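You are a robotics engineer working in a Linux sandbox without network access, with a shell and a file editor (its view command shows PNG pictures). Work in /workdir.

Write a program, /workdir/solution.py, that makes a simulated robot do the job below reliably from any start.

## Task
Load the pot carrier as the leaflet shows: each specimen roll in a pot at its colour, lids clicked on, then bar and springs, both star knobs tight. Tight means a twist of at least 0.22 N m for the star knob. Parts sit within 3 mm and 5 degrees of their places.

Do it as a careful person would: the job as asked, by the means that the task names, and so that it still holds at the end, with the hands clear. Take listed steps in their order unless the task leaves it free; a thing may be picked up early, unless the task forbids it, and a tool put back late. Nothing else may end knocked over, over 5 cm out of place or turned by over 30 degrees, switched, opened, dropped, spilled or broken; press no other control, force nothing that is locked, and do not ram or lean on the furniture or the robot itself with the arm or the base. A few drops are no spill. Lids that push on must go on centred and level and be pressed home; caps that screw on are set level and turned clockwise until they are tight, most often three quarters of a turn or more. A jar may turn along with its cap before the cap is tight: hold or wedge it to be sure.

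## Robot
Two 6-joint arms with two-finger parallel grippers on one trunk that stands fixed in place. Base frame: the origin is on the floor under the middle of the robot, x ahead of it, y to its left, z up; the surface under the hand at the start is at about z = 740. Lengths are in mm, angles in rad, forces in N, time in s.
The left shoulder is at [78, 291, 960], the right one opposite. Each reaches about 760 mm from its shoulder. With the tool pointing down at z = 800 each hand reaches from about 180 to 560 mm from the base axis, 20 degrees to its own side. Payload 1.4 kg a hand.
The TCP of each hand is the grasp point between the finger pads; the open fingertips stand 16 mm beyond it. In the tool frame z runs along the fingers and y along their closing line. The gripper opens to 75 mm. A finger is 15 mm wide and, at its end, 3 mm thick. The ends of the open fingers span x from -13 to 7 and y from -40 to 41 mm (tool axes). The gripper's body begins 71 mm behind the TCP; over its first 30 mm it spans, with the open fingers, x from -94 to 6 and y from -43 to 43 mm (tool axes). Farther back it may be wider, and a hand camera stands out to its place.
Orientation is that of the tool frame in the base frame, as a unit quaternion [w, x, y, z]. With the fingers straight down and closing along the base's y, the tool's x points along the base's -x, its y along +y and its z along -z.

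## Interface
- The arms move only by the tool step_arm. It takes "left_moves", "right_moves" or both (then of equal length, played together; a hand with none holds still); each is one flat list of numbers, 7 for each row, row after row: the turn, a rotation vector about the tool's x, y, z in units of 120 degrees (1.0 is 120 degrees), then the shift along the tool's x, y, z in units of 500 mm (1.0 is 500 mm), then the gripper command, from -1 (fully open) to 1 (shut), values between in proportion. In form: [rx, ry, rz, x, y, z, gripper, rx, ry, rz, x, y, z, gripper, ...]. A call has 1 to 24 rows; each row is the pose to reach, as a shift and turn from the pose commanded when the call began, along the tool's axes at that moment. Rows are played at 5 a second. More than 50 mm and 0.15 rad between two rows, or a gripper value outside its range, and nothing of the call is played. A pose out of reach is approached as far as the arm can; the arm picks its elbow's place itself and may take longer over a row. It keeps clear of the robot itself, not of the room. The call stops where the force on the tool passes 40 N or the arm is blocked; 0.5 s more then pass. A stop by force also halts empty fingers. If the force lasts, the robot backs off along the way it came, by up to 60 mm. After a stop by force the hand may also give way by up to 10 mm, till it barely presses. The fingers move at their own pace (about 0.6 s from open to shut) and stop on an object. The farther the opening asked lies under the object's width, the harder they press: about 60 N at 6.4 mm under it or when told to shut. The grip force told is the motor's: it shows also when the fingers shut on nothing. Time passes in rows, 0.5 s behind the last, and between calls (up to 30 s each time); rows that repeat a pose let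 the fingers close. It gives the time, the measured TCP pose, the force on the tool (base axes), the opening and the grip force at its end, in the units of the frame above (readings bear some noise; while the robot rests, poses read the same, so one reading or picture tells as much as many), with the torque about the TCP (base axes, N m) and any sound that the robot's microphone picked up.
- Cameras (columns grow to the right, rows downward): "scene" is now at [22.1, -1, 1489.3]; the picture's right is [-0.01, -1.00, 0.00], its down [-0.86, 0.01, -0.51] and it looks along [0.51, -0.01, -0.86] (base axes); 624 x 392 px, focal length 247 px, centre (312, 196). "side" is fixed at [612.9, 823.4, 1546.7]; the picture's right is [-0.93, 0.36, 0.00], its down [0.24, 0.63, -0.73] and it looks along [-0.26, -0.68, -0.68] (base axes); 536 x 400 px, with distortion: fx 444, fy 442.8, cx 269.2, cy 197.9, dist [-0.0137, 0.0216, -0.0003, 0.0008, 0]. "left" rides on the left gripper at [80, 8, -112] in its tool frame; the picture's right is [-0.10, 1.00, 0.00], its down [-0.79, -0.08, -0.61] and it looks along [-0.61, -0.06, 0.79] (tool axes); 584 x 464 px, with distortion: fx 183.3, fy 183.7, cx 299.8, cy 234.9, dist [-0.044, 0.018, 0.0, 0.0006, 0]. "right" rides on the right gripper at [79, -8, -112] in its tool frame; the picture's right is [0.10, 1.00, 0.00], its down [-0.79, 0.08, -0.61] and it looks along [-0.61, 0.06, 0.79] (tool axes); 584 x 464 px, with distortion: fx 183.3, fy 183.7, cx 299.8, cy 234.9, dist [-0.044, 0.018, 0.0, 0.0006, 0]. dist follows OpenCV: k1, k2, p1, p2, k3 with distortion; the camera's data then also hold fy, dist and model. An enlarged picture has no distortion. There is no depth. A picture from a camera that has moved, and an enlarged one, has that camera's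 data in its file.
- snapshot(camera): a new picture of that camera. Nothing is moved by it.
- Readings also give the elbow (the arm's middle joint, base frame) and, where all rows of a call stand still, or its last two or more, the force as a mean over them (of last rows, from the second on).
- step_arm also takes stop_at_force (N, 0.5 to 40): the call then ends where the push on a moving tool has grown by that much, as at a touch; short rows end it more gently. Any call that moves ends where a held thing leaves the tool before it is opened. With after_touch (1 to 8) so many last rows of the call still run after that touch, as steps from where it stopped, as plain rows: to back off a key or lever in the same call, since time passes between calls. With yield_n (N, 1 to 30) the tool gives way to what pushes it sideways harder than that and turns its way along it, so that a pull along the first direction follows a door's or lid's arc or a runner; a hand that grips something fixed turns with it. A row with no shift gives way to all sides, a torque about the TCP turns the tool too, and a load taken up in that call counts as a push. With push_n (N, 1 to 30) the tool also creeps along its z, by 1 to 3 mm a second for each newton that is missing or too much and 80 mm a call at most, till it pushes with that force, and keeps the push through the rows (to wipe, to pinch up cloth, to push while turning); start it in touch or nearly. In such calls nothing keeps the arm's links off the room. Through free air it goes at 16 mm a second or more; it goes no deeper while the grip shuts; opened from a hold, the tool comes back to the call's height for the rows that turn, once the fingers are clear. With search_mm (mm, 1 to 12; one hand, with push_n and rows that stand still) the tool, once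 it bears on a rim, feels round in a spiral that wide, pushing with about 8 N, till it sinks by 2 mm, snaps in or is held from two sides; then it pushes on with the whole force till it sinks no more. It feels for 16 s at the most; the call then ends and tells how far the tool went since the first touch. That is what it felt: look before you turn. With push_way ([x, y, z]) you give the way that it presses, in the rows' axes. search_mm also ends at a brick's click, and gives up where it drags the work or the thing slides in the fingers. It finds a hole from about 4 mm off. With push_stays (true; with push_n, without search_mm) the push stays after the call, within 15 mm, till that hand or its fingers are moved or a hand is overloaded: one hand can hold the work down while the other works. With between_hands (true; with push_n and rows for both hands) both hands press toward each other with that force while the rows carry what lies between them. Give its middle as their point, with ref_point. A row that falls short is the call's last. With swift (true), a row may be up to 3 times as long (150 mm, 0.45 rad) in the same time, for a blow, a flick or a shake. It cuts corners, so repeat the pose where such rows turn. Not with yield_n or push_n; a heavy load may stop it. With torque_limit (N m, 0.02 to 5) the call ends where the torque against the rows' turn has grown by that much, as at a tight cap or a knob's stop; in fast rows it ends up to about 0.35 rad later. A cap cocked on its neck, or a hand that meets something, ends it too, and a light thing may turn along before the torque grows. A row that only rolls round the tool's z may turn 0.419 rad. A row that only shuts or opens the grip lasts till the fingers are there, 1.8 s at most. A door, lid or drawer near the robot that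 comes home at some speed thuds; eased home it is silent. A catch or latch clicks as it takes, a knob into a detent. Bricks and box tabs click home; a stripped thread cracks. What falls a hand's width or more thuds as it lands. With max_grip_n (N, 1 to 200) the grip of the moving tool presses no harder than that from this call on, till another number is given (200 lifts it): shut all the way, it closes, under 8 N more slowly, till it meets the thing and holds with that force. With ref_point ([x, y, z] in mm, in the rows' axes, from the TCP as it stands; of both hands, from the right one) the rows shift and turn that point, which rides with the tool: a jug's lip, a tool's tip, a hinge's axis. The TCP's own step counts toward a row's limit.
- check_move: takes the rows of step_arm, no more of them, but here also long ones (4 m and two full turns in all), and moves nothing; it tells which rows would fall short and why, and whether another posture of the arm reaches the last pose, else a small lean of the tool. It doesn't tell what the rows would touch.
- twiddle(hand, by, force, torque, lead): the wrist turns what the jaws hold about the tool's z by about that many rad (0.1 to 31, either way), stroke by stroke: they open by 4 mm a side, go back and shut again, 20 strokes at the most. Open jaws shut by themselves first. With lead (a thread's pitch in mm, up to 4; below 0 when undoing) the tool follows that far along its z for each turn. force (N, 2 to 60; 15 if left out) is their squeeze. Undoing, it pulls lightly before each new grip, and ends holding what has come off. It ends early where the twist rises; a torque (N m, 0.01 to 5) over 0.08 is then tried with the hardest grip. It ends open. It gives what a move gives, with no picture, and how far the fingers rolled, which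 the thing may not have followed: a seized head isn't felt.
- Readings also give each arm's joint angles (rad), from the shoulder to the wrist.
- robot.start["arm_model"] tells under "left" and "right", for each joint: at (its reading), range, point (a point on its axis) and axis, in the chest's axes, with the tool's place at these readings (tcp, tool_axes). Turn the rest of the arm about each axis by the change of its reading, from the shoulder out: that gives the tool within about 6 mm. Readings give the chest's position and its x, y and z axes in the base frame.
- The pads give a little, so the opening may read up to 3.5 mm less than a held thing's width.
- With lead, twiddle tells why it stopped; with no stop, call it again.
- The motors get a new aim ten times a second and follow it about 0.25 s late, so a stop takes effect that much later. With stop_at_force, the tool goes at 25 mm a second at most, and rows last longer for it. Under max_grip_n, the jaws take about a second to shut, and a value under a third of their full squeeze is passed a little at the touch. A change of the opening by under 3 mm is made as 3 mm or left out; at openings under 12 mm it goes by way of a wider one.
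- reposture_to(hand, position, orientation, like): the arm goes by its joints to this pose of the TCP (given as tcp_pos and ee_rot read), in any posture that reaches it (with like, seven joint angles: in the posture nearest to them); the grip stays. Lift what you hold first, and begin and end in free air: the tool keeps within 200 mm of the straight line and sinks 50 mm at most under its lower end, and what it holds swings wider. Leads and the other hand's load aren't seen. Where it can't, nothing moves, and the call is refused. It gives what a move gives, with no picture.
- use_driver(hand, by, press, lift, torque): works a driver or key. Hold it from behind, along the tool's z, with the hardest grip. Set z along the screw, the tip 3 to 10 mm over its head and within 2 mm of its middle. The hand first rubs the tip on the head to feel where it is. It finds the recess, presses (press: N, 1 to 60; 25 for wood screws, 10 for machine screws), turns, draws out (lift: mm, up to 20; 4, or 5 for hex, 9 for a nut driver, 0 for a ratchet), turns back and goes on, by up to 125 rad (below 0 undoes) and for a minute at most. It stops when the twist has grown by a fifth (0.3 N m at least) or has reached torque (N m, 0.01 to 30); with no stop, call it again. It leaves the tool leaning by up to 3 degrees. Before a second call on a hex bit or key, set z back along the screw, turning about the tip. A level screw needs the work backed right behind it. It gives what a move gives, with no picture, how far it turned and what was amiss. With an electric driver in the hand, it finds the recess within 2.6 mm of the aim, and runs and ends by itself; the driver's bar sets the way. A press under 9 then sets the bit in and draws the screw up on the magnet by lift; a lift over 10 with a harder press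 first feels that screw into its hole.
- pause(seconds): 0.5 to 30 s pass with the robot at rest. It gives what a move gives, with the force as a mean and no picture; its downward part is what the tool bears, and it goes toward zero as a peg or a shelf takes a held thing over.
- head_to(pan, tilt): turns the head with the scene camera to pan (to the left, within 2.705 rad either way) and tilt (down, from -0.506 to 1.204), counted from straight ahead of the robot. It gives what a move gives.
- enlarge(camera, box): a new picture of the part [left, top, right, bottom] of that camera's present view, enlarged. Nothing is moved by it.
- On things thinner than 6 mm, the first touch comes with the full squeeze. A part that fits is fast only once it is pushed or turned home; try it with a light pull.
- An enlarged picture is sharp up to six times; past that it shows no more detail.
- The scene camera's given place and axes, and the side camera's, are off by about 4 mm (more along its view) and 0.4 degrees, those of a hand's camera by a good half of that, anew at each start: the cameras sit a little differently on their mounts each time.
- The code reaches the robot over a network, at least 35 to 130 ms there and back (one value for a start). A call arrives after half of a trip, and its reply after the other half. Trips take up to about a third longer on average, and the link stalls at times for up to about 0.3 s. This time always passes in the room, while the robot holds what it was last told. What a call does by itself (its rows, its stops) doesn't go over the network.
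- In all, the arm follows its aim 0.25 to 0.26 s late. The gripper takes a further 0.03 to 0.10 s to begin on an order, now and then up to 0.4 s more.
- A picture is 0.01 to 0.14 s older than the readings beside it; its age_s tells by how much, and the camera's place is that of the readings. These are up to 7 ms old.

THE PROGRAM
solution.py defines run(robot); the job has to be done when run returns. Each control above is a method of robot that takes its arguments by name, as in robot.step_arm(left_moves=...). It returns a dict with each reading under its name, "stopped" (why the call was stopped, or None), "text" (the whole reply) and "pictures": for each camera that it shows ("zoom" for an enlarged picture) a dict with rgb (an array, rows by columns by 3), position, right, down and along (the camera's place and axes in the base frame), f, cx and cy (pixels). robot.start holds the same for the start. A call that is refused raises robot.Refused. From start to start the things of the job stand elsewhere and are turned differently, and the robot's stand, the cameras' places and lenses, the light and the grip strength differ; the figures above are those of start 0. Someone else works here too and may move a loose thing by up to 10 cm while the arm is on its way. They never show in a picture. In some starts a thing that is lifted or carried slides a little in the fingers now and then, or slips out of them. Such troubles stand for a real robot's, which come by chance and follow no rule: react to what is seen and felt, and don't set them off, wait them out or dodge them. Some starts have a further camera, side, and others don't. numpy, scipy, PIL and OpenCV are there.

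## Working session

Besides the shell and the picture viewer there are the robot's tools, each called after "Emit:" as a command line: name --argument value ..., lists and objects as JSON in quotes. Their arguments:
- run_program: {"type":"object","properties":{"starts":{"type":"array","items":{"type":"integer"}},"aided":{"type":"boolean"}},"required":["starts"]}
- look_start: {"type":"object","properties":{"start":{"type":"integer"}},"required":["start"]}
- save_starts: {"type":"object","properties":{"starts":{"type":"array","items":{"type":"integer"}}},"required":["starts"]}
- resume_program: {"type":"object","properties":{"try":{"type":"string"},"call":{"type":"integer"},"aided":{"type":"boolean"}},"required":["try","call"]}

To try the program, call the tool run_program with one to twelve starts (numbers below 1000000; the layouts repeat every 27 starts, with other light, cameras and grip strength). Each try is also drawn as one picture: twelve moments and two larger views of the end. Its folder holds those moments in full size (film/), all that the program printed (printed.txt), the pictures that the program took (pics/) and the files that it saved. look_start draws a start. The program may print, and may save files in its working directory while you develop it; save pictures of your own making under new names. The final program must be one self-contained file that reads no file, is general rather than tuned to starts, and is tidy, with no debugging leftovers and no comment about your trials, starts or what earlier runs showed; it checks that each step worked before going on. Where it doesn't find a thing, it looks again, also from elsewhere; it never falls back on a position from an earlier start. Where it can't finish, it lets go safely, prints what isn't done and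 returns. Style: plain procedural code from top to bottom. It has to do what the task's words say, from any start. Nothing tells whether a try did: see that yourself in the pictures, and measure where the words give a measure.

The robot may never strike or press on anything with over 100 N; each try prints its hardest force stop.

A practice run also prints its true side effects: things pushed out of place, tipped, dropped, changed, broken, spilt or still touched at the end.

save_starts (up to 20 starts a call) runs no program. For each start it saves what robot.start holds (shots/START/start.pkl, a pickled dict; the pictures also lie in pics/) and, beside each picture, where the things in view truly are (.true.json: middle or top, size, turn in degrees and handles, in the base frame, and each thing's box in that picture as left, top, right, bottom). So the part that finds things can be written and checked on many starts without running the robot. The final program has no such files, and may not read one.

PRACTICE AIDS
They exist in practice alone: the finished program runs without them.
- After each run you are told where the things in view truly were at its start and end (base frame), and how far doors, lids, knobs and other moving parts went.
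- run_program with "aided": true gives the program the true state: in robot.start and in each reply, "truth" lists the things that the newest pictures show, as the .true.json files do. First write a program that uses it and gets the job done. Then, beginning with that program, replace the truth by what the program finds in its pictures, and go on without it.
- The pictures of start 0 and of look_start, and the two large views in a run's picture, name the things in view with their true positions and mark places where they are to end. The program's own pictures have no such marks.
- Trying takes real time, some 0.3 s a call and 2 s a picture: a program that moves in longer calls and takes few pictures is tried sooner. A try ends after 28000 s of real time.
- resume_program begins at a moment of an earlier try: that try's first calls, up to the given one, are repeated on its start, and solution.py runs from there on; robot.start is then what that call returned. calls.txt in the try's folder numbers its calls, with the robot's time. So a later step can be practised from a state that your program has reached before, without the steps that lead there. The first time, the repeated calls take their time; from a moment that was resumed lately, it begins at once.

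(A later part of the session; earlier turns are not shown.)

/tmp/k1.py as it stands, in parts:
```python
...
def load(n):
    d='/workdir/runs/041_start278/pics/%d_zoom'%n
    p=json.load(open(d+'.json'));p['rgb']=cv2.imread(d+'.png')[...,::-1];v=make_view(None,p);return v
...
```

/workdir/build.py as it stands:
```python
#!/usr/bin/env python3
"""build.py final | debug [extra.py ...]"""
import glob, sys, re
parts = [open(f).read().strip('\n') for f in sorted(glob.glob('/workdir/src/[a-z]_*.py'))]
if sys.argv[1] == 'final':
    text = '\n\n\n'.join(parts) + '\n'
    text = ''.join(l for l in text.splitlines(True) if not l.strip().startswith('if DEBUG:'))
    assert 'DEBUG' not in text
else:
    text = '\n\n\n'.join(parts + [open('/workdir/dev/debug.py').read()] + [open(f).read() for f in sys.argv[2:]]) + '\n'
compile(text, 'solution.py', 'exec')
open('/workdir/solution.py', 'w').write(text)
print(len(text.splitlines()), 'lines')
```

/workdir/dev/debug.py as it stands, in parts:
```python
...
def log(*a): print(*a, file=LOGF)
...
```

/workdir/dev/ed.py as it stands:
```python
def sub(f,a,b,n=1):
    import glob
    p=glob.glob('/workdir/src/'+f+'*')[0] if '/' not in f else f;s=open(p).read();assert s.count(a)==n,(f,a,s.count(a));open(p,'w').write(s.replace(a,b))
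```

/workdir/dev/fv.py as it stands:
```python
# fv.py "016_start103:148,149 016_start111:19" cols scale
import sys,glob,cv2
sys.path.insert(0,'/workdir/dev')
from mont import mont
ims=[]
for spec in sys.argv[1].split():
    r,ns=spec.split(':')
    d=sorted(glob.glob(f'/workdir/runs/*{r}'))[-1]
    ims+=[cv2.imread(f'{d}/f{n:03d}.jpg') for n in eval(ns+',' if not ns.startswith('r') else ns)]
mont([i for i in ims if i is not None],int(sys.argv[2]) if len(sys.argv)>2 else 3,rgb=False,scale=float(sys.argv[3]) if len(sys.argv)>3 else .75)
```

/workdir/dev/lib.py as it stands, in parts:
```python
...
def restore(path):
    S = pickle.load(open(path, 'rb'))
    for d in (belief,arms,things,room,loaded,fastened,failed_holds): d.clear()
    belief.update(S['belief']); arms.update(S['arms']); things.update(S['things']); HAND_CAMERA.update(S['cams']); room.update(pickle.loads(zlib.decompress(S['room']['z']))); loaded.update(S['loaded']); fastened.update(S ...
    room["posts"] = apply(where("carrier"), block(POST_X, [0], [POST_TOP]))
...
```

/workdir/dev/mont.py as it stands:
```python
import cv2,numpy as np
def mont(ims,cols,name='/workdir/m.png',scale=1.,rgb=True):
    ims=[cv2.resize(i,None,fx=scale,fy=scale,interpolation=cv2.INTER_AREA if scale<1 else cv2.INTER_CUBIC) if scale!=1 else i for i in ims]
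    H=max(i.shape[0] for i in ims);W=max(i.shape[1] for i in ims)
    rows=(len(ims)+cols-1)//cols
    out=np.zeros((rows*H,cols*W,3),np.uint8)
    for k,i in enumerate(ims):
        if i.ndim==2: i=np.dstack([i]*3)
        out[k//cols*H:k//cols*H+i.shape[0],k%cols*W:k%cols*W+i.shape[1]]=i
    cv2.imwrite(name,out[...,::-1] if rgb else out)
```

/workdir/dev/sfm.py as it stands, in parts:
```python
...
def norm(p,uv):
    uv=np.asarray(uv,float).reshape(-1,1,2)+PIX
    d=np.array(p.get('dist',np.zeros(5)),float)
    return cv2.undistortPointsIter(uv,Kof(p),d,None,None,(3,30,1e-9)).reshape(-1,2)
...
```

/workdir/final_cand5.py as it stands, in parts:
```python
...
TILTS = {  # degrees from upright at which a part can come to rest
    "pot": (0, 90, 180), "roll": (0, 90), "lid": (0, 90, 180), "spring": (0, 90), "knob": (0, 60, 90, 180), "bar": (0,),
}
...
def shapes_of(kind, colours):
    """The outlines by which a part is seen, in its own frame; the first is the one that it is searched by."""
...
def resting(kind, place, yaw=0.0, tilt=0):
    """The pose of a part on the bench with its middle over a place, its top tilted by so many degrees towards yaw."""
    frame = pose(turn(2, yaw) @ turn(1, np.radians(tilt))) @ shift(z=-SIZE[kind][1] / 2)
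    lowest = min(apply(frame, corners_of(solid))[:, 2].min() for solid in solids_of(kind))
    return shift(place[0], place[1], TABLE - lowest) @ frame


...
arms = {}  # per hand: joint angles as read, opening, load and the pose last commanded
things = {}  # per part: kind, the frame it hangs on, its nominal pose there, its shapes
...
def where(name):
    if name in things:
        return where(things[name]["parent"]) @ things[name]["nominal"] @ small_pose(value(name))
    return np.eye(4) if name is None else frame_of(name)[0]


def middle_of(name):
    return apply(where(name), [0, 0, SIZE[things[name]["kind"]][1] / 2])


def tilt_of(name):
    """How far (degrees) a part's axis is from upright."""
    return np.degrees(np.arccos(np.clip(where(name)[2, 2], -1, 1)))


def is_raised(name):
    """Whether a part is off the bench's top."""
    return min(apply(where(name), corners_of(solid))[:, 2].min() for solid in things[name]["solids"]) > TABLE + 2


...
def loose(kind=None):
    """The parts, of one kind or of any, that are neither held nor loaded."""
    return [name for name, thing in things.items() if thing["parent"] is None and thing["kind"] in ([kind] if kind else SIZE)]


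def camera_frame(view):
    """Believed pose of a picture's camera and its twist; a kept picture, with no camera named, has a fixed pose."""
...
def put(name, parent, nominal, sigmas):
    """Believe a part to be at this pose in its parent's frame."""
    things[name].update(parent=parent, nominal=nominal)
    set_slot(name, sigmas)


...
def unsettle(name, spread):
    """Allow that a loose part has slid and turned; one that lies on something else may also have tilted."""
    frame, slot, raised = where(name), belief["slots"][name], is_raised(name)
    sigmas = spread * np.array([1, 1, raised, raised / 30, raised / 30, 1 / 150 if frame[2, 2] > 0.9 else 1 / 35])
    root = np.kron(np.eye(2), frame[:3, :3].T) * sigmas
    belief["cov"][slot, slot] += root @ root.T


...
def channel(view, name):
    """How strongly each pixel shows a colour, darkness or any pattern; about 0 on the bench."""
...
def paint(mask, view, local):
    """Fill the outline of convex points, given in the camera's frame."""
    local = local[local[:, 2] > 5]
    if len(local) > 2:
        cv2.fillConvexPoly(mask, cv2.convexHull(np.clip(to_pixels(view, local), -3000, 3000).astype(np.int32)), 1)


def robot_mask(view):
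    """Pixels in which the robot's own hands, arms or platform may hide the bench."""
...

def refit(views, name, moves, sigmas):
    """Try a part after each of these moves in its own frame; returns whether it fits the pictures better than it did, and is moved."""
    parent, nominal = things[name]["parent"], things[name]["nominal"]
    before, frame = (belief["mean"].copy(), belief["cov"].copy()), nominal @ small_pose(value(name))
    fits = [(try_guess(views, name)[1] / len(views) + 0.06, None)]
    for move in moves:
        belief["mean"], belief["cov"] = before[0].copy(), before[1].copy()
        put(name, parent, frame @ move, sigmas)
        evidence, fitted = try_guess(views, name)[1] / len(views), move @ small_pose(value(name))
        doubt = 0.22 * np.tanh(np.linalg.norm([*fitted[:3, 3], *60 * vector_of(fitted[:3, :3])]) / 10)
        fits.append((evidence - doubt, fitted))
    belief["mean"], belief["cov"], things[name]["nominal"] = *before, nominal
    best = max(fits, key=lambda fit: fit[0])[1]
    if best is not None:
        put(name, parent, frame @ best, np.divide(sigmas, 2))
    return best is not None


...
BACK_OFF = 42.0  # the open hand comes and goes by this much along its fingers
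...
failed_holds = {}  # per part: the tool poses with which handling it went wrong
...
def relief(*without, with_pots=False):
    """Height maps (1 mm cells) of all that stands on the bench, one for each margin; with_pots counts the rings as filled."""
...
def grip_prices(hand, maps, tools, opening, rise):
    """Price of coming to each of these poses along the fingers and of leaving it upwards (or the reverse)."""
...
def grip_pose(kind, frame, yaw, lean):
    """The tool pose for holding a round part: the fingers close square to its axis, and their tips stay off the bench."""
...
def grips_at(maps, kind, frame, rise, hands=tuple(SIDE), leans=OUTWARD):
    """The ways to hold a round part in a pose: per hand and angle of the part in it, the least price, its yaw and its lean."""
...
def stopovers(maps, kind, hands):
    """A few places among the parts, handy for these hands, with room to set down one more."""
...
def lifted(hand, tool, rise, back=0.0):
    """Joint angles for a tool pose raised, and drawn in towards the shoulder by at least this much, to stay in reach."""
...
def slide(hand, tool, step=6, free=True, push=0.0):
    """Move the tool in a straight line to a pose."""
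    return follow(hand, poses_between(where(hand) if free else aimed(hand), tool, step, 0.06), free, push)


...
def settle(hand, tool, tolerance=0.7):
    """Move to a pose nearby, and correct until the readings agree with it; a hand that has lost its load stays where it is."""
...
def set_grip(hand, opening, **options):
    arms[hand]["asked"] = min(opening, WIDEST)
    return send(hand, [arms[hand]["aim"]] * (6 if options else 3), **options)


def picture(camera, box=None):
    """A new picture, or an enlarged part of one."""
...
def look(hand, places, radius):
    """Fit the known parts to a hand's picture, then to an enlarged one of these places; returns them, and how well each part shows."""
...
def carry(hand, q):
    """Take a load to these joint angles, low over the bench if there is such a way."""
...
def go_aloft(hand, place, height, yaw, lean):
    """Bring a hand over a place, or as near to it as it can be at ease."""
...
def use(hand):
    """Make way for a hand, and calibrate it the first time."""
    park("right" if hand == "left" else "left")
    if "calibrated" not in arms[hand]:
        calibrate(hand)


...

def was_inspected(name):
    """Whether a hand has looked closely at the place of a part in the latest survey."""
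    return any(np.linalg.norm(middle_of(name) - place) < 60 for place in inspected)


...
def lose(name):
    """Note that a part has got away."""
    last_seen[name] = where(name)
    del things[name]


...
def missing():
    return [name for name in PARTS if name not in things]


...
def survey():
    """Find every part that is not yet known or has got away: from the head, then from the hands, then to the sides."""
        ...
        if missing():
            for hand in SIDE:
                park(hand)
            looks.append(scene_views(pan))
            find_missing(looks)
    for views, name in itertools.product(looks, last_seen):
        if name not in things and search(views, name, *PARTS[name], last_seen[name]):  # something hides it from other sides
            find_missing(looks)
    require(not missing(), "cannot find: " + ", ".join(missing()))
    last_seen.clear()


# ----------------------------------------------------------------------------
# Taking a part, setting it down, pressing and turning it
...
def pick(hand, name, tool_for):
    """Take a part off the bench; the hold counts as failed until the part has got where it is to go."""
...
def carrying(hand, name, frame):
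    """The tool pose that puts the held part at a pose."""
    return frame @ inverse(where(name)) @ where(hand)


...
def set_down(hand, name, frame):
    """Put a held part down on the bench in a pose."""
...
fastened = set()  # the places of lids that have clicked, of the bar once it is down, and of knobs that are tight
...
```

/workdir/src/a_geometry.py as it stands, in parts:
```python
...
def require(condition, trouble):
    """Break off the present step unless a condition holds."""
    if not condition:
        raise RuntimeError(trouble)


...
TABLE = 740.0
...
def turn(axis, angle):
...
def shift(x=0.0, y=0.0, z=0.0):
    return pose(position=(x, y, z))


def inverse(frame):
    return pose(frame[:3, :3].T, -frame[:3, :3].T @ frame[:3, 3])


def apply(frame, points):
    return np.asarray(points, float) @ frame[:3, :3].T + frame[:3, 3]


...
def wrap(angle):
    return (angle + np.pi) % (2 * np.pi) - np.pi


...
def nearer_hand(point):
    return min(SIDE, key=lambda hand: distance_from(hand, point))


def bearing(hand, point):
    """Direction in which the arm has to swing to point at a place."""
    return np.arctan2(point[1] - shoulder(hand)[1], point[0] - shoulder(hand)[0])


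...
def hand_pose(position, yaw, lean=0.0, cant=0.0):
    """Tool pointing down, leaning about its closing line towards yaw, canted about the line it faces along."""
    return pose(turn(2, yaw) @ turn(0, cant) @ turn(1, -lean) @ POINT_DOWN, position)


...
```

```bash
cd /workdir && cat > /tmp/k2.py <<'EOF'
src=open('/tmp/k1.py').read().split("H=[")[0];exec(src)
H=[(t,y) for t in (0,65,90,180) for y in (range(0,360,15) if t%180 else [0])]
groups={'up':[842,847,850,814],'tip':[836,839,875,880,884],'tip2':[939,943,1002,1179],'inv':[907,912,915,974,1194,1199]}
def matches(view, frames, kind, scale, W):
    camera=view['pose'];dark=channel(view,'dark');sigma=1.5*scale;m=int(9*scale)
    image=np.interp(dark,[0.3,0.45,0.65,0.8],[-2,-0.15,0.15,1]).astype(np.float32)
    edges=np.tanh((dark-cv2.GaussianBlur(dark,(0,0),sigma))/0.12)
    image=image+W*(edges-cv2.GaussianBlur(edges,(0,0),sigma))
    out=[]
    for frame in frames:
        mask=np.zeros(image.shape,np.float32)
        for form in shapes_of(kind,()): paint(mask,view,apply(inverse(camera)@frame,form['points']))
        out.append(cv2.matchTemplate(np.pad(image,m),mask,cv2.TM_CCORR).max()/scale**2)
    return np.array(out)
for W in (0,2):
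 print('W',W)
 for g,ns in groups.items():
  for n in ns:
    v=load(n);d=channel(v,'dark');h,w=d.shape
    blob=cv2.morphologyEx((d>0.72).astype(np.uint8),cv2.MORPH_OPEN,np.ones((9,9)));k,lab,st,cen=cv2.connectedComponentsWithStats(blob)
    i=1+np.argmin([np.linalg.norm(cen[j]-(w/2,h/2))+1000*(st[j,4]<800) for j in range(1,k)])
    ray=v['pose'][:3,:3]@np.r_[(cen[i]-v['centre'])/v['focal'],1];o=v['pose'][:3,3];s=(TABLE+14-o[2])/ray[2];place=o+s*ray
    sc=matches(v,[resting('knob',place,np.radians(y),t) for t,y in H],'knob',v['focal'][0]/s,W)
    best={t:max((round(float(x)),y) for x,(tt,y) in zip(sc,H) if tt==t) for t in (0,65,90,180)}
    print(g,n,list(best.values()),H[sc.argmax()])
EOF
python3 /tmp/k2.py
```

```text
W 0
up 842 [(-30, 0), (75, 300), (199, 195), (-25, 0)] (90, 195)
up 847 [(82, 0), (113, 285), (218, 30), (7, 0)] (90, 30)
up 850 [(-55, 0), (-100, 210), (46, 30), (-238, 0)] (90, 30)
up 814 [(136, 0), (158, 75), (234, 75), (54, 0)] (90, 75)
tip 836 [(737, 0), (748, 180), (753, 60), (745, 0)] (90, 60)
tip 839 [(726, 0), (702, 120), (731, 330), (741, 0)] (180, 0)
tip 875 [(822, 0), (877, 195), (848, 105), (861, 0)] (65, 195)
tip 880 [(741, 0), (786, 180), (777, 90), (773, 0)] (65, 180)
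tip 884 [(699, 0), (757, 165), (751, 315), (725, 0)] (65, 165)
tip2 939 [(577, 0), (632, 195), (648, 315), (659, 0)] (180, 0)
tip2 943 [(542, 0), (712, 210), (611, 315), (618, 0)] (65, 210)
tip2 1002 [(505, 0), (509, 345), (563, 120), (455, 0)] (90, 120)
tip2 1179 [(368, 0), (447, 105), (470, 105), (357, 0)] (90, 105)
inv 907 [(665, 0), (718, 255), (722, 270), (756, 0)] (180, 0)
inv 912 [(649, 0), (738, 240), (741, 330), (797, 0)] (180, 0)
inv 915 [(543, 0), (708, 240), (672, 345), (728, 0)] (180, 0)
inv 974 [(468, 0), (646, 255), (607, 270), (644, 0)] (65, 255)
inv 1194 [(387, 0), (518, 90), (498, 90), (370, 0)] (65, 90)
inv 1199 [(242, 0), (481, 90), (404, 90), (327, 0)] (65, 90)
W 2
up 842 [(-19, 0), (87, 300), (206, 195), (-13, 0)] (90, 195)
up 847 [(90, 0), (149, 285), (241, 30), (10, 0)] (90, 30)
up 850 [(-57, 0), (-93, 210), (68, 195), (-233, 0)] (90, 195)
up 814 [(190, 0), (183, 285), (273, 75), (80, 0)] (90, 75)
tip 836 [(760, 0), (789, 180), (794, 60), (789, 0)] (90, 60)
tip 839 [(758, 0), (741, 150), (772, 210), (790, 0)] (180, 0)
tip 875 [(873, 0), (969, 195), (915, 105), (922, 0)] (65, 195)
tip 880 [(800, 0), (862, 180), (845, 90), (832, 0)] (65, 180)
tip 884 [(752, 0), (832, 165), (807, 330), (760, 0)] (65, 165)
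tip2 939 [(611, 0), (674, 195), (683, 315), (692, 0)] (180, 0)
tip2 943 [(584, 0), (790, 210), (635, 315), (621, 0)] (65, 210)
tip2 1002 [(526, 0), (550, 345), (600, 120), (480, 0)] (90, 120)
tip2 1179 [(376, 0), (458, 105), (508, 120), (368, 0)] (90, 120)
inv 907 [(695, 0), (768, 255), (774, 270), (853, 0)] (180, 0)
inv 912 [(671, 0), (787, 240), (803, 0), (896, 0)] (180, 0)
inv 915 [(566, 0), (754, 240), (724, 330), (801, 0)] (180, 0)
inv 974 [(481, 0), (683, 255), (651, 270), (706, 0)] (180, 0)
inv 1194 [(418, 0), (545, 90), (530, 75), (400, 0)] (65, 90)
inv 1199 [(258, 0), (493, 90), (433, 90), (360, 0)] (65, 90)
```

```bash
cd /workdir && cp -r src src_bak14b && python3 - <<'EOF'
exec(open('dev/ed.py').read())
sub('d_search', '''def refit(views, name, moves, sigmas):''', '''def likeness(view, name, frames):
    """How well the silhouette of a black part in each of these poses, give or take some millimetres, matches a picture."""
    camera, dark = inverse(camera_frame(view)[0]), channel(view, "dark")
    scale = view["focal"][0] / apply(camera, middle_of(name))[2]
    detail = lambda image: image - cv2.GaussianBlur(image, (0, 0), 1.5 * scale)
    votes = np.interp(dark, [0.3, 0.45, 0.65, 0.8], [-2, -0.15, 0.15, 1]) + 2 * detail(np.tanh(detail(dark) / 0.12))
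    votes, scores = np.pad((votes * (robot_mask(view) == 0)).astype(np.float32), int(7 * scale)), []
    for frame in frames:
        silhouette = np.zeros_like(dark)
        for form in things[name]["shapes"]:
            paint(silhouette, view, apply(camera @ frame, form["points"]))
        scores.append(cv2.matchTemplate(votes, silhouette, cv2.TM_CCORR).max() / scale**2)
    return np.array(scores)


def refit(views, name, moves, sigmas):''')
sub('g_survey', '''def was_inspected(name):''', '''def examine_knob(name):
    """See from three sides, low and close by, which way up a knob lies; from afar it is the same dark blob either way."""
    hand, scores = nearer_hand(middle_of(name)), 0
    lies = [(yaw, tilt) for tilt in TILTS["knob"] for yaw in np.radians(range(0, 360, 10) if tilt % 180 else [0])]
    use(hand)
    for yaw in bearing(hand, middle_of(name)) + np.array([0.9, 0, -0.9]):
        go_aloft(hand, middle_of(name) - turn(2, yaw) @ [95, 0, 0], 110, yaw, 0.5)
        unsettle(name, 4)
        view = look(hand, [middle_of(name)], 45)[0][-1]
        scores = scores + likeness(view, name, [resting("knob", middle_of(name), *lie) for lie in lies])
        if DEBUG: log('  view', name, view['number'])
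    if DEBUG: log('  examined', name, middle_of(name), round(tilt_of(name)), '->', [(t, *max((round(s), round(np.degrees(y))) for s, (y, tt) in zip(scores, lies) if tt == t)) for t in TILTS['knob']])
    put(name, None, resting("knob", middle_of(name), *lies[scores.argmax()]), np.zeros(6))
    unsettle(name, 4)
    look(hand, [middle_of(name)], 45)


def was_inspected(name):''')
sub('g_survey', '''    require(not missing(), "cannot find: " + ", ".join(missing()))
''', '''    require(not missing(), "cannot find: " + ", ".join(missing()))
    for name in loose("knob"):
        if (name in last_seen or failed_holds.get(name)) and not is_raised(name):
            examine_knob(name)
''')
sub('b_models', '"knob": (0, 60, 90, 180)', '"knob": (0, 65, 90, 180)')
EOF
cat > dev/x_knob.py <<'EOF'
TRIES_PER_STEP = 30
RNG = np.random.default_rng(SEED)
DROPS = [0]
def connect(robot): pass
def resume(robot):
    restore(robot, '/workdir/runs/RUN/cp_load_spring165.pkl')
def sabotage(hand, name):
    if things[name]['kind'] != 'knob' or DROPS[0] >= 8: return
    DROPS[0] += 1
    slide(hand, shift(z=RNG.uniform(25, 70)) @ where(hand))
    T = where(hand); yaw = bearing(hand, T[:3, 3]) + RNG.uniform(-.5, .5)
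    p = 0.5 * T[:3, 3] + 0.5 * apply(where('carrier'), [RNG.uniform(-260, 60), RNG.uniform(-130, -70), T[2, 3] - TABLE])
    goal = hand_pose(p, yaw, RNG.uniform(-.3, .5), RNG.uniform(-.6, .6))
    if np.isfinite(grip_prices(hand, relief(), [goal], 50, 10)[0]): slide(hand, goal)
    log('SABOTAGE', name, middle_of(name), round(tilt_of(name)))
    set_grip(hand, 50)
    raise RuntimeError('dropped on purpose')
def tighten_knob(x): fastened.add(('knob', x))
EOF
grep -n "^POST_X" src/*.py; for s in 260 264 265; do grep "checkpoint load_spring" runs/039_start$s/log.txt | tail -1; done; t=$(grep "checkpoint load_spring" runs/039_start264/log.txt | tail -1 | cut -d' ' -f3); grep -n -A3 " $t s" runs/039_start264/calls.txt | head -6; grep -n "def hand_pose" -A4 src/*.py | cut -c1-200
```

```text
src/b_models.py:10:POST_X = (-165.0, 165.0)
checkpoint load_spring165 1175.9 cpu 85 rss 262
checkpoint load_spring165 1087.0 cpu 72 rss 245
checkpoint load_spring165 1105.5 cpu 85 rss 260
720:720 1087.0 s step_arm
721-721 1087.1 s snapshot
722-722 1087.3 s enlarge
723-723 1094.4 s step_arm
src/a_geometry.py:152:def hand_pose(position, yaw, lean=0.0, cant=0.0):
src/a_geometry.py-153-    """Tool pointing down, leaning about its closing line towards yaw, canted about the line it faces along."""
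src/a_geometry.py-154-    return pose(turn(2, yaw) @ turn(0, cant) @ turn(1, -lean) @ POINT_DOWN, position)
src/a_geometry.py-155-
src/a_geometry.py-156-
```

```bash
cd /workdir && sed -e 's/RUN/039_start264/; s/SEED/1/' dev/x_knob.py > /tmp/xk.py && ./build.py debug /tmp/xk.py
```

```text
2607 lines
```

Emit:
resume_program --try "039_start264" --call 722

```text
start 264: the program ran to its end; ended at 2411 s after 678 calls; force stops 0; side effects: none; picture: runs/042_start264/film.png
truly, at the start (base frame, mm): small test pot middle [463.0, 465.0, 780.0], turned 131.0 degrees; red specimen roll middle [352.0, 364.0, 772.0], turned 60.0 degrees; small test pot middle [467.0, 375.0, 780.0], turned -16.0 degrees; yellow specimen roll middle [360.0, 459.0, 772.0], turned -9.0 degrees; small test pot middle [702.0, 440.0, 780.0], turned -84.0 degrees; green specimen roll middle [383.0, 299.0, 772.0], turned -120.0 degrees; small test pot middle [589.0, 230.0, 780.0], turned -132.0 degrees; blue specimen roll middle [275.0, 438.0, 772.0], turned 106.0 degrees; clamp bar middle [333.0, 25.0, 747.0], turned -99.0 degrees; clamp spring middle [359.0, -223.0, 750.0], turned -95.0 degrees; clamp spring middle [283.0, -360.0, 750.0], turned 96.0 degrees; test pot lid middle [507.0, -260.0, 748.0], turned -3.0 degrees; test pot lid middle [531.0, -350.0, 748.0], turned 100.0 degrees; test pot lid middle [622.0, -152.0, 748.0], turned 8.0 degrees; test pot lid middle [652.0, -231.0, 748.0], turned -90.0 degrees; star knob middle [332.0, -271.0, 752.0], turned -162.0 degrees
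truly, at the end (base frame, mm): small test pot middle [500.0, -58.0, 792.0], turned 58.0 degrees; red specimen roll middle [500.0, 159.0, 788.0], turned 6.0 degrees; small test pot middle [500.0, 14.0, 792.0], turned -83.0 degrees; yellow specimen roll middle [501.0, 86.0, 788.0], turned -63.0 degrees; small test pot middle [500.0, 158.0, 792.0], turned -29.0 degrees; green specimen roll middle [504.0, 16.0, 788.0], turned -152.0 degrees; small test pot middle [500.0, 86.0, 792.0], turned -174.0 degrees; blue specimen roll middle [499.0, -58.0, 788.0], turned -3.0 degrees; clamp bar middle [499.0, 50.0, 846.0], turned -90.0 degrees; clamp spring middle [500.0, 214.0, 863.0], turned -20.0 degrees; clamp spring middle [500.0, -114.0, 863.0], turned -178.0 degrees; test pot lid middle [500.0, 158.0, 831.0], turned 62.0 degrees; test pot lid middle [500.0, 86.0, 831.0], turned 147.0 degrees; test pot lid middle [500.0, 14.0, 831.0], turned 41.0 degrees; test pot lid middle [500.0, -58.0, 831.0], turned -26.0 degrees; star knob middle [500.0, 215.0, 893.0], turned 124.0 degrees
Mishap: dropped on purpose
Mishap: dropped on purpose
Mishap: dropped on purpose
Mishap: dropped on purpose
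Mishap: dropped on purpose
Mishap: dropped on purpose
Mishap: dropped on purpose
Mishap: dropped on purpose
The carrier is loaded.
```

```bash
cd /workdir; grep "examined\|SABOT\|fetch\|placed\|MISHAP t\|  view" runs/042_start264/log.txt | sed 's/np.int64//g; s/array//g' | cut -c1-175 | awk '/  view/{printf "%s ", $NF; next}{print}'
```

```text
fetch knob 2 [ 333.79 -267.93  752.5 ] 0 1.36 left [ 0. 40.] False
SABOTAGE knob 2 [373.99   4.02 806.14] 43
24 26 28   examined knob 2 [413.72 -20.11 752.5 ] 0 -> [(0, 1743, 0), (65, 1991, 300), (90, 1966, 30), (180, 2274, 0)]
fetch knob 1 [ 346.03 -329.38  752.5 ] 0 2.05 right [0. 0.] (([320.91,  -6.67, 740.  ]), ([0., 0., 1.]))
SABOTAGE knob 1 [363.08 -96.13 828.68] 18
47 49 51   examined knob 2 [419.53 -19.86 752.5 ] 180 -> [(0, 1756, 0), (65, 2065, 300), (90, 1933, 280), (180, 2374, 0)]
55 57 59   examined knob 1 [404.79 -93.87 752.5 ] 0 -> [(0, 1606, 0), (65, 1904, 130), (90, 1876, 30), (180, 2231, 0)]
fetch knob 1 [410.52 -94.94 752.5 ] 180 9.69 right [12. 50.] (([ 343.89, -116.19,  758.  ]), ([ 0.56, -0.83,  0.  ]))
SABOTAGE knob 1 [409.93 -92.72 805.77] 180
82 84 86   examined knob 2 [419.36 -19.82 752.5 ] 180 -> [(0, 1796, 0), (65, 2078, 300), (90, 1958, 280), (180, 2388, 0)]
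90 92 94   examined knob 1 [410.19 -92.95 752.5 ] 180 -> [(0, 1646, 0), (65, 1915, 290), (90, 1812, 270), (180, 2312, 0)]
fetch knob 2 [419.55 -19.94 752.5 ] 180 12.12 right [-36.  50.] (([313.44, -56.46, 758.  ]), ([ 0.58, -0.82,  0.  ]))
SABOTAGE knob 2 [418.39 -20.02 798.17] 180
117 119 121   examined knob 1 [410.27 -92.95 752.5 ] 180 -> [(0, 1650, 0), (65, 1903, 290), (90, 1799, 280), (180, 2305, 0)]
125 127 129   examined knob 2 [418.71 -20.48 752.5 ] 180 -> [(0, 1760, 0), (65, 2063, 300), (90, 1929, 280), (180, 2382, 0)]
fetch knob 1 [410.46 -93.01 752.5 ] 180 9.45 right [-12.  50.] (([ 343.82, -116.23,  758.  ]), ([ 0.56, -0.83,  0.  ]))
SABOTAGE knob 1 [409.65 -92.25 834.13] 180
152 154 156   examined knob 2 [418.87 -20.51 752.5 ] 180 -> [(0, 1764, 0), (65, 2064, 300), (90, 1922, 280), (180, 2383, 0)]
160 162 164   examined knob 1 [409.76 -93.84 752.5 ] 180 -> [(0, 1637, 0), (65, 1906, 290), (90, 1805, 270), (180, 2309, 0)]
fetch knob 2 [419.07 -20.56 752.5 ] 180 15.08 right [-36.  50.] (([313.41, -56.45, 758.  ]), ([ 0.58, -0.82,  0.  ]))
SABOTAGE knob 2 [418.67 -21.21 813.16] 180
183 185 187   examined knob 1 [409.75 -93.77 752.5 ] 180 -> [(0, 1828, 0), (65, 2039, 230), (90, 2013, 270), (180, 2319, 0)]
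191 193 195   examined knob 2 [413.16 -51.02 752.5 ] 0 -> [(0, 1787, 0), (65, 2069, 300), (90, 1957, 280), (180, 2272, 0)]
fetch knob 1 [409.97 -93.83 752.5 ] 180 11.59 right [12. 50.] (([ 327.34, -137.31,  758.  ]), ([-0.52,  0.85,  0.  ]))
SABOTAGE knob 1 [408.38 -93.33 792.02] 179
218 220 222   examined knob 2 [418.64 -51.9  752.5 ] 180 -> [(0, 1679, 0), (65, 1916, 250), (90, 1829, 280), (180, 2284, 0)]
226 228 230   examined knob 1 [389.16 -87.56 752.5 ] 180 -> [(0, 1739, 0), (65, 1963, 240), (90, 1880, 240), (180, 2289, 0)]
fetch knob 1 [389.16 -87.53 752.5 ] 180 12.39 right [12. 50.] (([ 327.32, -137.37,  758.  ]), ([-0.52,  0.85,  0.  ]))
SABOTAGE knob 1 [391.38 -21.03 813.28] 134
249 251 253   examined knob 2 [418.61 -51.9  752.5 ] 180 -> [(0, 1734, 0), (65, 1990, 290), (90, 1893, 280), (180, 2395, 0)]
257 259 261   examined knob 1 [261.44 -76.16 752.5 ] 0 -> [(0, 1306, 0), (65, 1323, 320), (90, 1341, 180), (180, 1582, 0)]
fetch knob 2 [418.92 -51.93 752.5 ] 180 13.8 right [-48.  50.] (([ 357.84, -136.96,  758.  ]), ([-0.56,  0.83,  0.  ]))
fetch knob 2 [ 351.37 -125.17  758.  ] 90 3.59 left [ 0. 50.] (([350.18,  83.37, 740.  ]), ([0., 0., 1.]))
fetch knob 2 [349.41  82.92 752.5 ] 0 0.05 left [ 0. 10.] False
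placed knob 2 True [ 0.09  0.02 -0.26] [0. 0. 0.] 2225.0
fetch knob 1 [266.87 -71.95 752.5 ] 180 9.58 right [36. 50.] (([ 343.75, -116.3 ,  758.  ]), ([ 0.56, -0.83,  0.  ]))
fetch knob 1 [ 348.66 -126.83  758.  ] 90 3.71 right [-89. -40.] (([320.26,  53.28, 740.  ]), ([0., 0., 1.]))
fetch knob 1 [319.61  54.54 752.5 ] 0 0.11 right [ 0. 15.] False
placed knob 1 True [-0.    0.03  0.26] [0. 0. 0.] 2395.7
```

```bash
cd /workdir && cat > dev/x_knob2.py <<'EOF'
TRIES_PER_STEP = 30
RNG = np.random.default_rng(3)
DROPS = [0, 65, 65, 0, 65]
def connect(robot): pass
def resume(robot):
    restore(robot, '/workdir/runs/039_start264/cp_load_spring165.pkl')
def sabotage(hand, name):
    if things[name]['kind'] != 'knob' or not DROPS or tilt_of(name) > 18: return
    tilt = DROPS.pop(0)
    maps = relief()
    frames = [resting('knob', place, yaw, tilt) for place in stopovers(maps, 'knob', [hand]) for yaw in np.radians(range(0, 360, 30))]
    prices = grip_prices(hand, maps, [carrying(hand, name, shift(z=2) @ f) for f in frames], 50, 12) + RNG.uniform(0, 1, len(frames))
    if not np.isfinite(prices.min()): return log('NO SABOTAGE')
    frame = frames[prices.argmin()]
    carry(hand, lifted(hand, carrying(hand, name, shift(z=6) @ frame), 16))
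    settle(hand, carrying(hand, name, shift(z=2) @ frame), 1.0)
    log('SABOTAGE', name, middle_of(name), round(tilt_of(name)), round(np.degrees(np.arctan2(*where(name)[1::-1, 2])) % 360))
    set_grip(hand, 50)
    slide(hand, where(hand) @ shift(z=-BACK_OFF)) if False else None
    put(name, None, frame, np.zeros(6)); slide(hand, where(hand) @ shift(z=-BACK_OFF)); arms[hand]['load'] = 0.0
    lose(name)
    raise RuntimeError('dropped on purpose')
def tighten_knob(x): fastened.add(('knob', x))
EOF
./build.py debug dev/x_knob2.py
```

```text
2612 lines
```

Emit:
resume_program --try "039_start264" --call 722

```text
start 264: the program ran to its end; ended at 1551 s after 243 calls; force stops 0; side effects: none; picture: runs/043_start264/film.png
truly, at the start (base frame, mm): small test pot middle [463.0, 465.0, 780.0], turned 131.0 degrees; red specimen roll middle [352.0, 364.0, 772.0], turned 60.0 degrees; small test pot middle [467.0, 375.0, 780.0], turned -16.0 degrees; yellow specimen roll middle [360.0, 459.0, 772.0], turned -9.0 degrees; small test pot middle [702.0, 440.0, 780.0], turned -84.0 degrees; green specimen roll middle [383.0, 299.0, 772.0], turned -120.0 degrees; small test pot middle [589.0, 230.0, 780.0], turned -132.0 degrees; blue specimen roll middle [275.0, 438.0, 772.0], turned 106.0 degrees; clamp bar middle [333.0, 25.0, 747.0], turned -99.0 degrees; clamp spring middle [359.0, -223.0, 750.0], turned -95.0 degrees; clamp spring middle [283.0, -360.0, 750.0], turned 96.0 degrees; test pot lid middle [507.0, -260.0, 748.0], turned -3.0 degrees; test pot lid middle [531.0, -350.0, 748.0], turned 100.0 degrees; test pot lid middle [622.0, -152.0, 748.0], turned 8.0 degrees; test pot lid middle [652.0, -231.0, 748.0], turned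 -90.0 degrees; star knob middle [332.0, -271.0, 752.0], turned -162.0 degrees
truly, at the end (base frame, mm): small test pot middle [500.0, -58.0, 792.0], turned 58.0 degrees; small test pot middle [500.0, 14.0, 792.0], turned -83.0 degrees; small test pot middle [500.0, 158.0, 792.0], turned -29.0 degrees; small test pot middle [500.0, 86.0, 792.0], turned -174.0 degrees; clamp bar middle [499.0, 50.0, 846.0], turned -90.0 degrees; clamp spring middle [500.0, 214.0, 863.0], turned -20.0 degrees; clamp spring middle [500.0, -114.0, 863.0], turned -178.0 degrees; test pot lid middle [500.0, 158.0, 831.0], turned 62.0 degrees; test pot lid middle [500.0, 86.0, 831.0], turned 147.0 degrees; test pot lid middle [500.0, 14.0, 831.0], turned 41.0 degrees; test pot lid middle [500.0, -58.0, 831.0], turned -26.0 degrees; star knob middle [500.0, -115.0, 893.0], turned 33.0 degrees; star knob middle [500.0, 215.0, 893.0], turned 28.0 degrees
Mishap: dropped on purpose
Mishap: dropped on purpose
The carrier is loaded.
```

```bash
cd /workdir; grep "examined\|SABOT\|fetch\|placed\|MISHAP t\|  view" runs/043_start264/log.txt | sed 's/np.int64//g; s/array//g' | cut -c1-175 | awk '/  view/{printf "%s ", $NF; next}{print}'
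```

```text
fetch knob 2 [ 333.79 -267.92  752.5 ] 0 1.36 left [ 0. 40.] False
SABOTAGE knob 2 [350.03  23.55 753.67] 0 53
28 30 32   examined knob 2 [350.74  23.51 752.5 ] 0 -> [(0, 1296, 0), (65, 1144, 170), (90, 1214, 140), (180, 916, 0)]
fetch knob 1 [ 346.2  -329.76  752.5 ] 0 2.05 right [0. 0.] (([321.13, -66.65, 740.  ]), ([0., 0., 1.]))
NO SABOTAGE
fetch knob 1 [319.78 -66.55 752.5 ] 0 0.05 left [ 0. 10.] False
NO SABOTAGE
placed knob 1 True [ 0.04 -0.01 -0.06] [0. 0. 0.] 1365.2
fetch knob 2 [350.77  23.57 752.5 ] 0 0.11 right [ 0. 15.] False
SABOTAGE knob 2 [ 441.12 -216.84  754.41] 0 180
81 83 85   examined knob 2 [ 439.54 -217.03  752.5 ] 0 -> [(0, 1843, 0), (65, 1532, 200), (90, 1680, 190), (180, 1456, 0)]
fetch knob 2 [ 439.56 -217.1   752.5 ] 0 0.11 right [ 0. 15.] False
NO SABOTAGE
placed knob 2 True [-0.01 -0.01  0.23] [0. 0. 0.] 1536.1
```

```bash
cd /workdir && cat > dev/x_knob3.py <<'EOF'
TRIES_PER_STEP = 12
def connect(robot): pass
def resume(robot):
    restore(robot, '/workdir/runs/039_start264/cp_load_spring165.pkl')
    survey()
    for name, tilt, turned in (('knob 2', 65, 0.7), ('knob 1', 90, -0.6)):
        maps = relief(name)
        taking = grips_at(maps, 'knob', where(name), 12, leans=range(40, 56, 5))
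        _, yaw, lean = min(taking.values()); hand = min(taking, key=taking.get)[0]
        pick(hand, name, lambda: grip_pose('knob', where(name), yaw, lean))
        maps = relief()
        options = [(resting('knob', place, y, tilt), abs(wrap(2 * (y - bearing(hand, place) - turned)))) for place in stopovers(maps, 'knob', [hand]) for y in np.radians(range(0, 360, 15))]
        prices = grip_prices(hand, maps, [carrying(hand, name, f) for f, _ in options], 50, 12) + [2 * c for _, c in options]
        frame = options[prices.argmin()][0]
        log('SABOTAGE', name, prices.min(), frame[:3, 3], tilt, round(np.degrees(np.arctan2(*frame[1::-1, 2])) % 360))
        set_down(hand, name, frame)
    lose('knob 1'); lose('knob 2')
def tighten_knob(x): fastened.add(('knob', x))
EOF
./build.py debug dev/x_knob3.py; python3 dev/fv.py "043_start264:28,30,32,81,83,85" 6 0.45
```

```text
2607 lines
```

View /workdir/m.png

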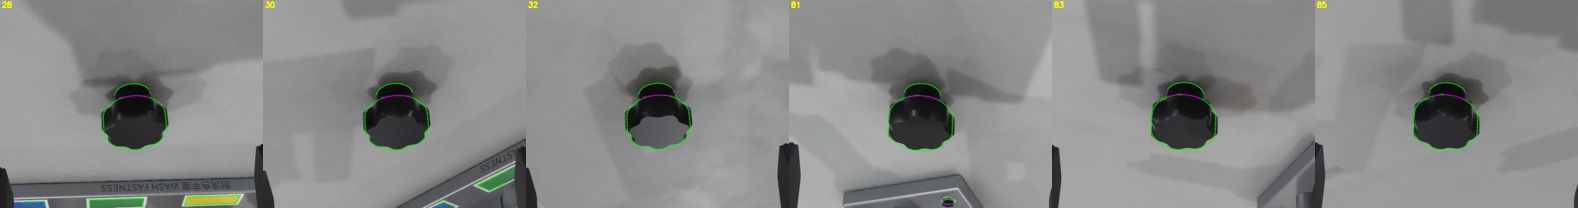

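Emit:
resume_program --try "039_start264" --call 722

```text
start 264: the program crashed; ended at 1208 s after 64 calls; force stops 0; side effects: wf knob is still touched; picture: runs/044_start264/film.png
truly, at the start (base frame, mm): small test pot middle [463.0, 465.0, 780.0], turned 131.0 degrees; red specimen roll middle [352.0, 364.0, 772.0], turned 60.0 degrees; small test pot middle [467.0, 375.0, 780.0], turned -16.0 degrees; yellow specimen roll middle [360.0, 459.0, 772.0], turned -9.0 degrees; small test pot middle [702.0, 440.0, 780.0], turned -84.0 degrees; green specimen roll middle [383.0, 299.0, 772.0], turned -120.0 degrees; small test pot middle [589.0, 230.0, 780.0], turned -132.0 degrees; blue specimen roll middle [275.0, 438.0, 772.0], turned 106.0 degrees; clamp bar middle [333.0, 25.0, 747.0], turned -99.0 degrees; clamp spring middle [359.0, -223.0, 750.0], turned -95.0 degrees; clamp spring middle [283.0, -360.0, 750.0], turned 96.0 degrees; test pot lid middle [507.0, -260.0, 748.0], turned -3.0 degrees; test pot lid middle [531.0, -350.0, 748.0], turned 100.0 degrees; test pot lid middle [622.0, -152.0, 748.0], turned 8.0 degrees; test pot lid middle [652.0, -231.0, 748.0], turned -90.0 degrees; star knob middle [332.0, -271.0, 752.0], turned -162.0 degrees
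truly, at the end (base frame, mm): small test pot middle [500.0, -58.0, 792.0], turned 58.0 degrees; small test pot middle [500.0, 14.0, 792.0], turned -83.0 degrees; small test pot middle [500.0, 158.0, 792.0], turned -29.0 degrees; small test pot middle [500.0, 86.0, 792.0], turned -174.0 degrees; clamp bar middle [500.0, 50.0, 846.0], turned -90.0 degrees; clamp spring middle [500.0, 215.0, 863.0], turned -20.0 degrees; clamp spring middle [501.0, -114.0, 863.0], turned -178.0 degrees; test pot lid middle [500.0, 158.0, 831.0], turned 62.0 degrees; test pot lid middle [500.0, 86.0, 831.0], turned 147.0 degrees; test pot lid middle [500.0, 14.0, 831.0], turned 41.0 degrees; test pot lid middle [500.0, -58.0, 831.0], turned -26.0 degrees; star knob middle [407.0, 350.0, 755.0], turned -49.0 degrees; star knob middle [240.0, -116.0, 785.0], turned 86.0 degrees; black panel middle [400.0, -466.0, 810.0], turned -90.0 degrees; green specimen carrier middle [480.0, -466.0, 810.0], turned -90.0 degrees; yellow specimen carrier middle [400.0, -532.0, 810.0], turned -90.0 degrees
Traceback (most recent call last):
  File "solution.py", line 2497, in run
    if DEBUG: resume(robot)
              ~~~~~~^^^^^^^
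  File "solution.py", line 2604, in resume
    set_down(hand, name, frame)
    ~~~~~~~~^^^^^^^^^^^^^^^^^^^
  File "solution.py", line 2125, in set_down
    bring_over(hand, name, lambda: frame, 6)
    ~~~~~~~~~~^^^^^^^^^^^^^^^^^^^^^^^^^^^^^^
  File "solution.py", line 2085, in bring_over
    carry(hand, lifted(hand, carrying(hand, name, shift(z=height) @ frame_for()), 16))
    ~~~~~^^^^^^^^^^^^^^^^^^^^^^^^^^^^^^^^^^^^^^^^^^^^^^^^^^^^^^^^^^^^^^^^^^^^^^^^^^^^^
  File "solution.py", line 1672, in carry
    require_arrival(hand, follow(hand, way))
                          ~~~~~~^^^^^^^^^^^
  File "solution.py", line 1556, in follow
    return drive(hand, [motor_angles(hand, q) for q in path] or [arms[hand]["q"]], free, push)
  File "solution.py", line 1529, in drive
    require(not (free and reply["stopped"] and ("blocked" in reply["text"] or "its limit" in reply["text"])), f"the {hand} arm has met something")
    ~~~~~~~^^^^^^^^^^^^^^^^^^^^^^^^^^^^^^^^^^^^^^^^^^^^^^^^^^^^^^^^^^^^^^^^^^^^^^^^^^^^^^^^^^^^^^^^^^^^^^^^^^^^^^^^^^^^^^^^^^^^^^^^^^^^^^^^^^^^^^^
  File "solution.py", line 22, in require
    raise RuntimeError(trouble)
RuntimeError: the right arm has met something
```

```bash
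cd /workdir; grep "examined\|SABOT\|fetch\|placed\|MISHAP t\|  view\|peck\|in hand" runs/044_start264/log.txt | sed 's/np.int64//g; s/array//g' | cut -c1-175 | awk '/  view/{printf "%s ", $NF; next}{print}'
```

```text
SABOTAGE knob 2 0.7615606549627838 [401.98 345.58 751.24] 65 45
   in hand [0.65 0.8 ] [ 0.13 -0.05  0.15] [0.01 0.01 0.  ]
SABOTAGE knob 1 inf [308.89  -6.72 758.  ] 90 0
```

```bash
cd /workdir && python3 - <<'EOF'
s=open('dev/x_knob3.py').read()
s=s.replace("(('knob 2', 65, 0.7), ('knob 1', 90, -0.6))","(('knob 2', 65, 0.7), ('knob 1', 90, -0.6), ('knob 1', 90, -0.6))")
s=s.replace("        maps = relief(name)\n","        if tilt_of(name) > 18: continue\n        maps = relief(name)\n")
s=s.replace("        log('SABOTAGE'","        if not np.isfinite(prices.min()):\n            options = [resting('knob', place, y, 0) for place in stopovers(maps, 'knob', [hand]) for y in np.radians(range(0, 360, 30))]\n            prices = grip_prices(hand, maps, [carrying(hand, name, f) for f in options], 50, 12)\n            frame = options[prices.argmin()] if np.isfinite(prices.min()) else things[name]['home']\n        log('SABOTAGE'")
s=s.replace("    lose('knob 1'); lose('knob 2')","    lose('knob 1'); lose('knob 2')")
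s=s.replace("def resume(robot):","def resume(robot):\n    try: tip(robot)\n    except RuntimeError as e: log('TEST', e)\ndef tip(robot):")
open('dev/x_knob3.py','w').write(s)
EOF
./build.py debug dev/x_knob3.py
```

```text
2615 lines
```

Emit:
resume_program --try "039_start264" --call 722

```text
start 264: the program ran to its end; ended at 1567 s after 279 calls; force stops 0; side effects: none; picture: runs/045_start264/film.png
truly, at the start (base frame, mm): small test pot middle [463.0, 465.0, 780.0], turned 131.0 degrees; red specimen roll middle [352.0, 364.0, 772.0], turned 60.0 degrees; small test pot middle [467.0, 375.0, 780.0], turned -16.0 degrees; yellow specimen roll middle [360.0, 459.0, 772.0], turned -9.0 degrees; small test pot middle [702.0, 440.0, 780.0], turned -84.0 degrees; green specimen roll middle [383.0, 299.0, 772.0], turned -120.0 degrees; small test pot middle [589.0, 230.0, 780.0], turned -132.0 degrees; blue specimen roll middle [275.0, 438.0, 772.0], turned 106.0 degrees; clamp bar middle [333.0, 25.0, 747.0], turned -99.0 degrees; clamp spring middle [359.0, -223.0, 750.0], turned -95.0 degrees; clamp spring middle [283.0, -360.0, 750.0], turned 96.0 degrees; test pot lid middle [507.0, -260.0, 748.0], turned -3.0 degrees; test pot lid middle [531.0, -350.0, 748.0], turned 100.0 degrees; test pot lid middle [622.0, -152.0, 748.0], turned 8.0 degrees; test pot lid middle [652.0, -231.0, 748.0], turned -90.0 degrees; star knob middle [332.0, -271.0, 752.0], turned -162.0 degrees
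truly, at the end (base frame, mm): small test pot middle [500.0, -58.0, 792.0], turned 58.0 degrees; small test pot middle [500.0, 14.0, 792.0], turned -83.0 degrees; small test pot middle [500.0, 158.0, 792.0], turned -29.0 degrees; small test pot middle [500.0, 86.0, 792.0], turned -174.0 degrees; clamp bar middle [499.0, 50.0, 846.0], turned -90.0 degrees; clamp spring middle [500.0, 214.0, 863.0], turned -20.0 degrees; clamp spring middle [500.0, -114.0, 863.0], turned -178.0 degrees; test pot lid middle [500.0, 158.0, 831.0], turned 62.0 degrees; test pot lid middle [500.0, 86.0, 831.0], turned 147.0 degrees; test pot lid middle [500.0, 14.0, 831.0], turned 41.0 degrees; test pot lid middle [500.0, -58.0, 831.0], turned -26.0 degrees; star knob middle [500.0, -115.0, 893.0], turned -152.0 degrees; star knob middle [500.0, 215.0, 893.0], turned 66.0 degrees
The carrier is loaded.
```

```bash
cd /workdir; grep "examined\|SABOT\|fetch\|placed\|MISHAP t\|  view\|peck\|TEST" runs/045_start264/log.txt | sed 's/np.int64//g; s/array//g' | cut -c1-175 | awk '/  view/{printf "%s ", $NF; next}{print}'
```

```text
SABOTAGE knob 2 0.7818910576833853 [404.33 343.78 751.24] 65 60
SABOTAGE knob 1 0.0 [321.14  -6.43 740.  ] 90 0
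SABOTAGE knob 1 0.0 [350.94  23.64 740.  ] 90 0
60 62 64   examined knob 1 [352.59  25.38 752.5 ] 0 -> [(0, 1272, 0), (65, 1090, 170), (90, 1186, 170), (180, 872, 0)]
68 70 72   examined knob 2 [410.31 354.29 756.52] 65 -> [(0, 1455, 0), (65, 1796, 50), (90, 1603, 290), (180, 1518, 0)]
fetch knob 1 [352.69  25.47 752.5 ] 0 0.05 left [ 0. 10.] False
   peck 0 5.0 [0.5  0.12 0.59]
placed knob 1 True [0.04 0.01 0.04] [0. 0. 0.] 1461.0
fetch knob 2 [412.01 352.58 756.52] 65 1.61 left [ 42. -25.] False
   peck 0 5.0 [ 2.99 -2.74  6.14]
   peck 1 5.0 [ 0.31 -0.14  5.35]
   peck 2 5.0 [ 4.94 -2.96  6.07]
   peck 3 5.0 [-1.1   0.01  2.2 ]
placed knob 2 True [ 0.11 -0.03  1.66] [0. 0. 0.] 1549.0
```

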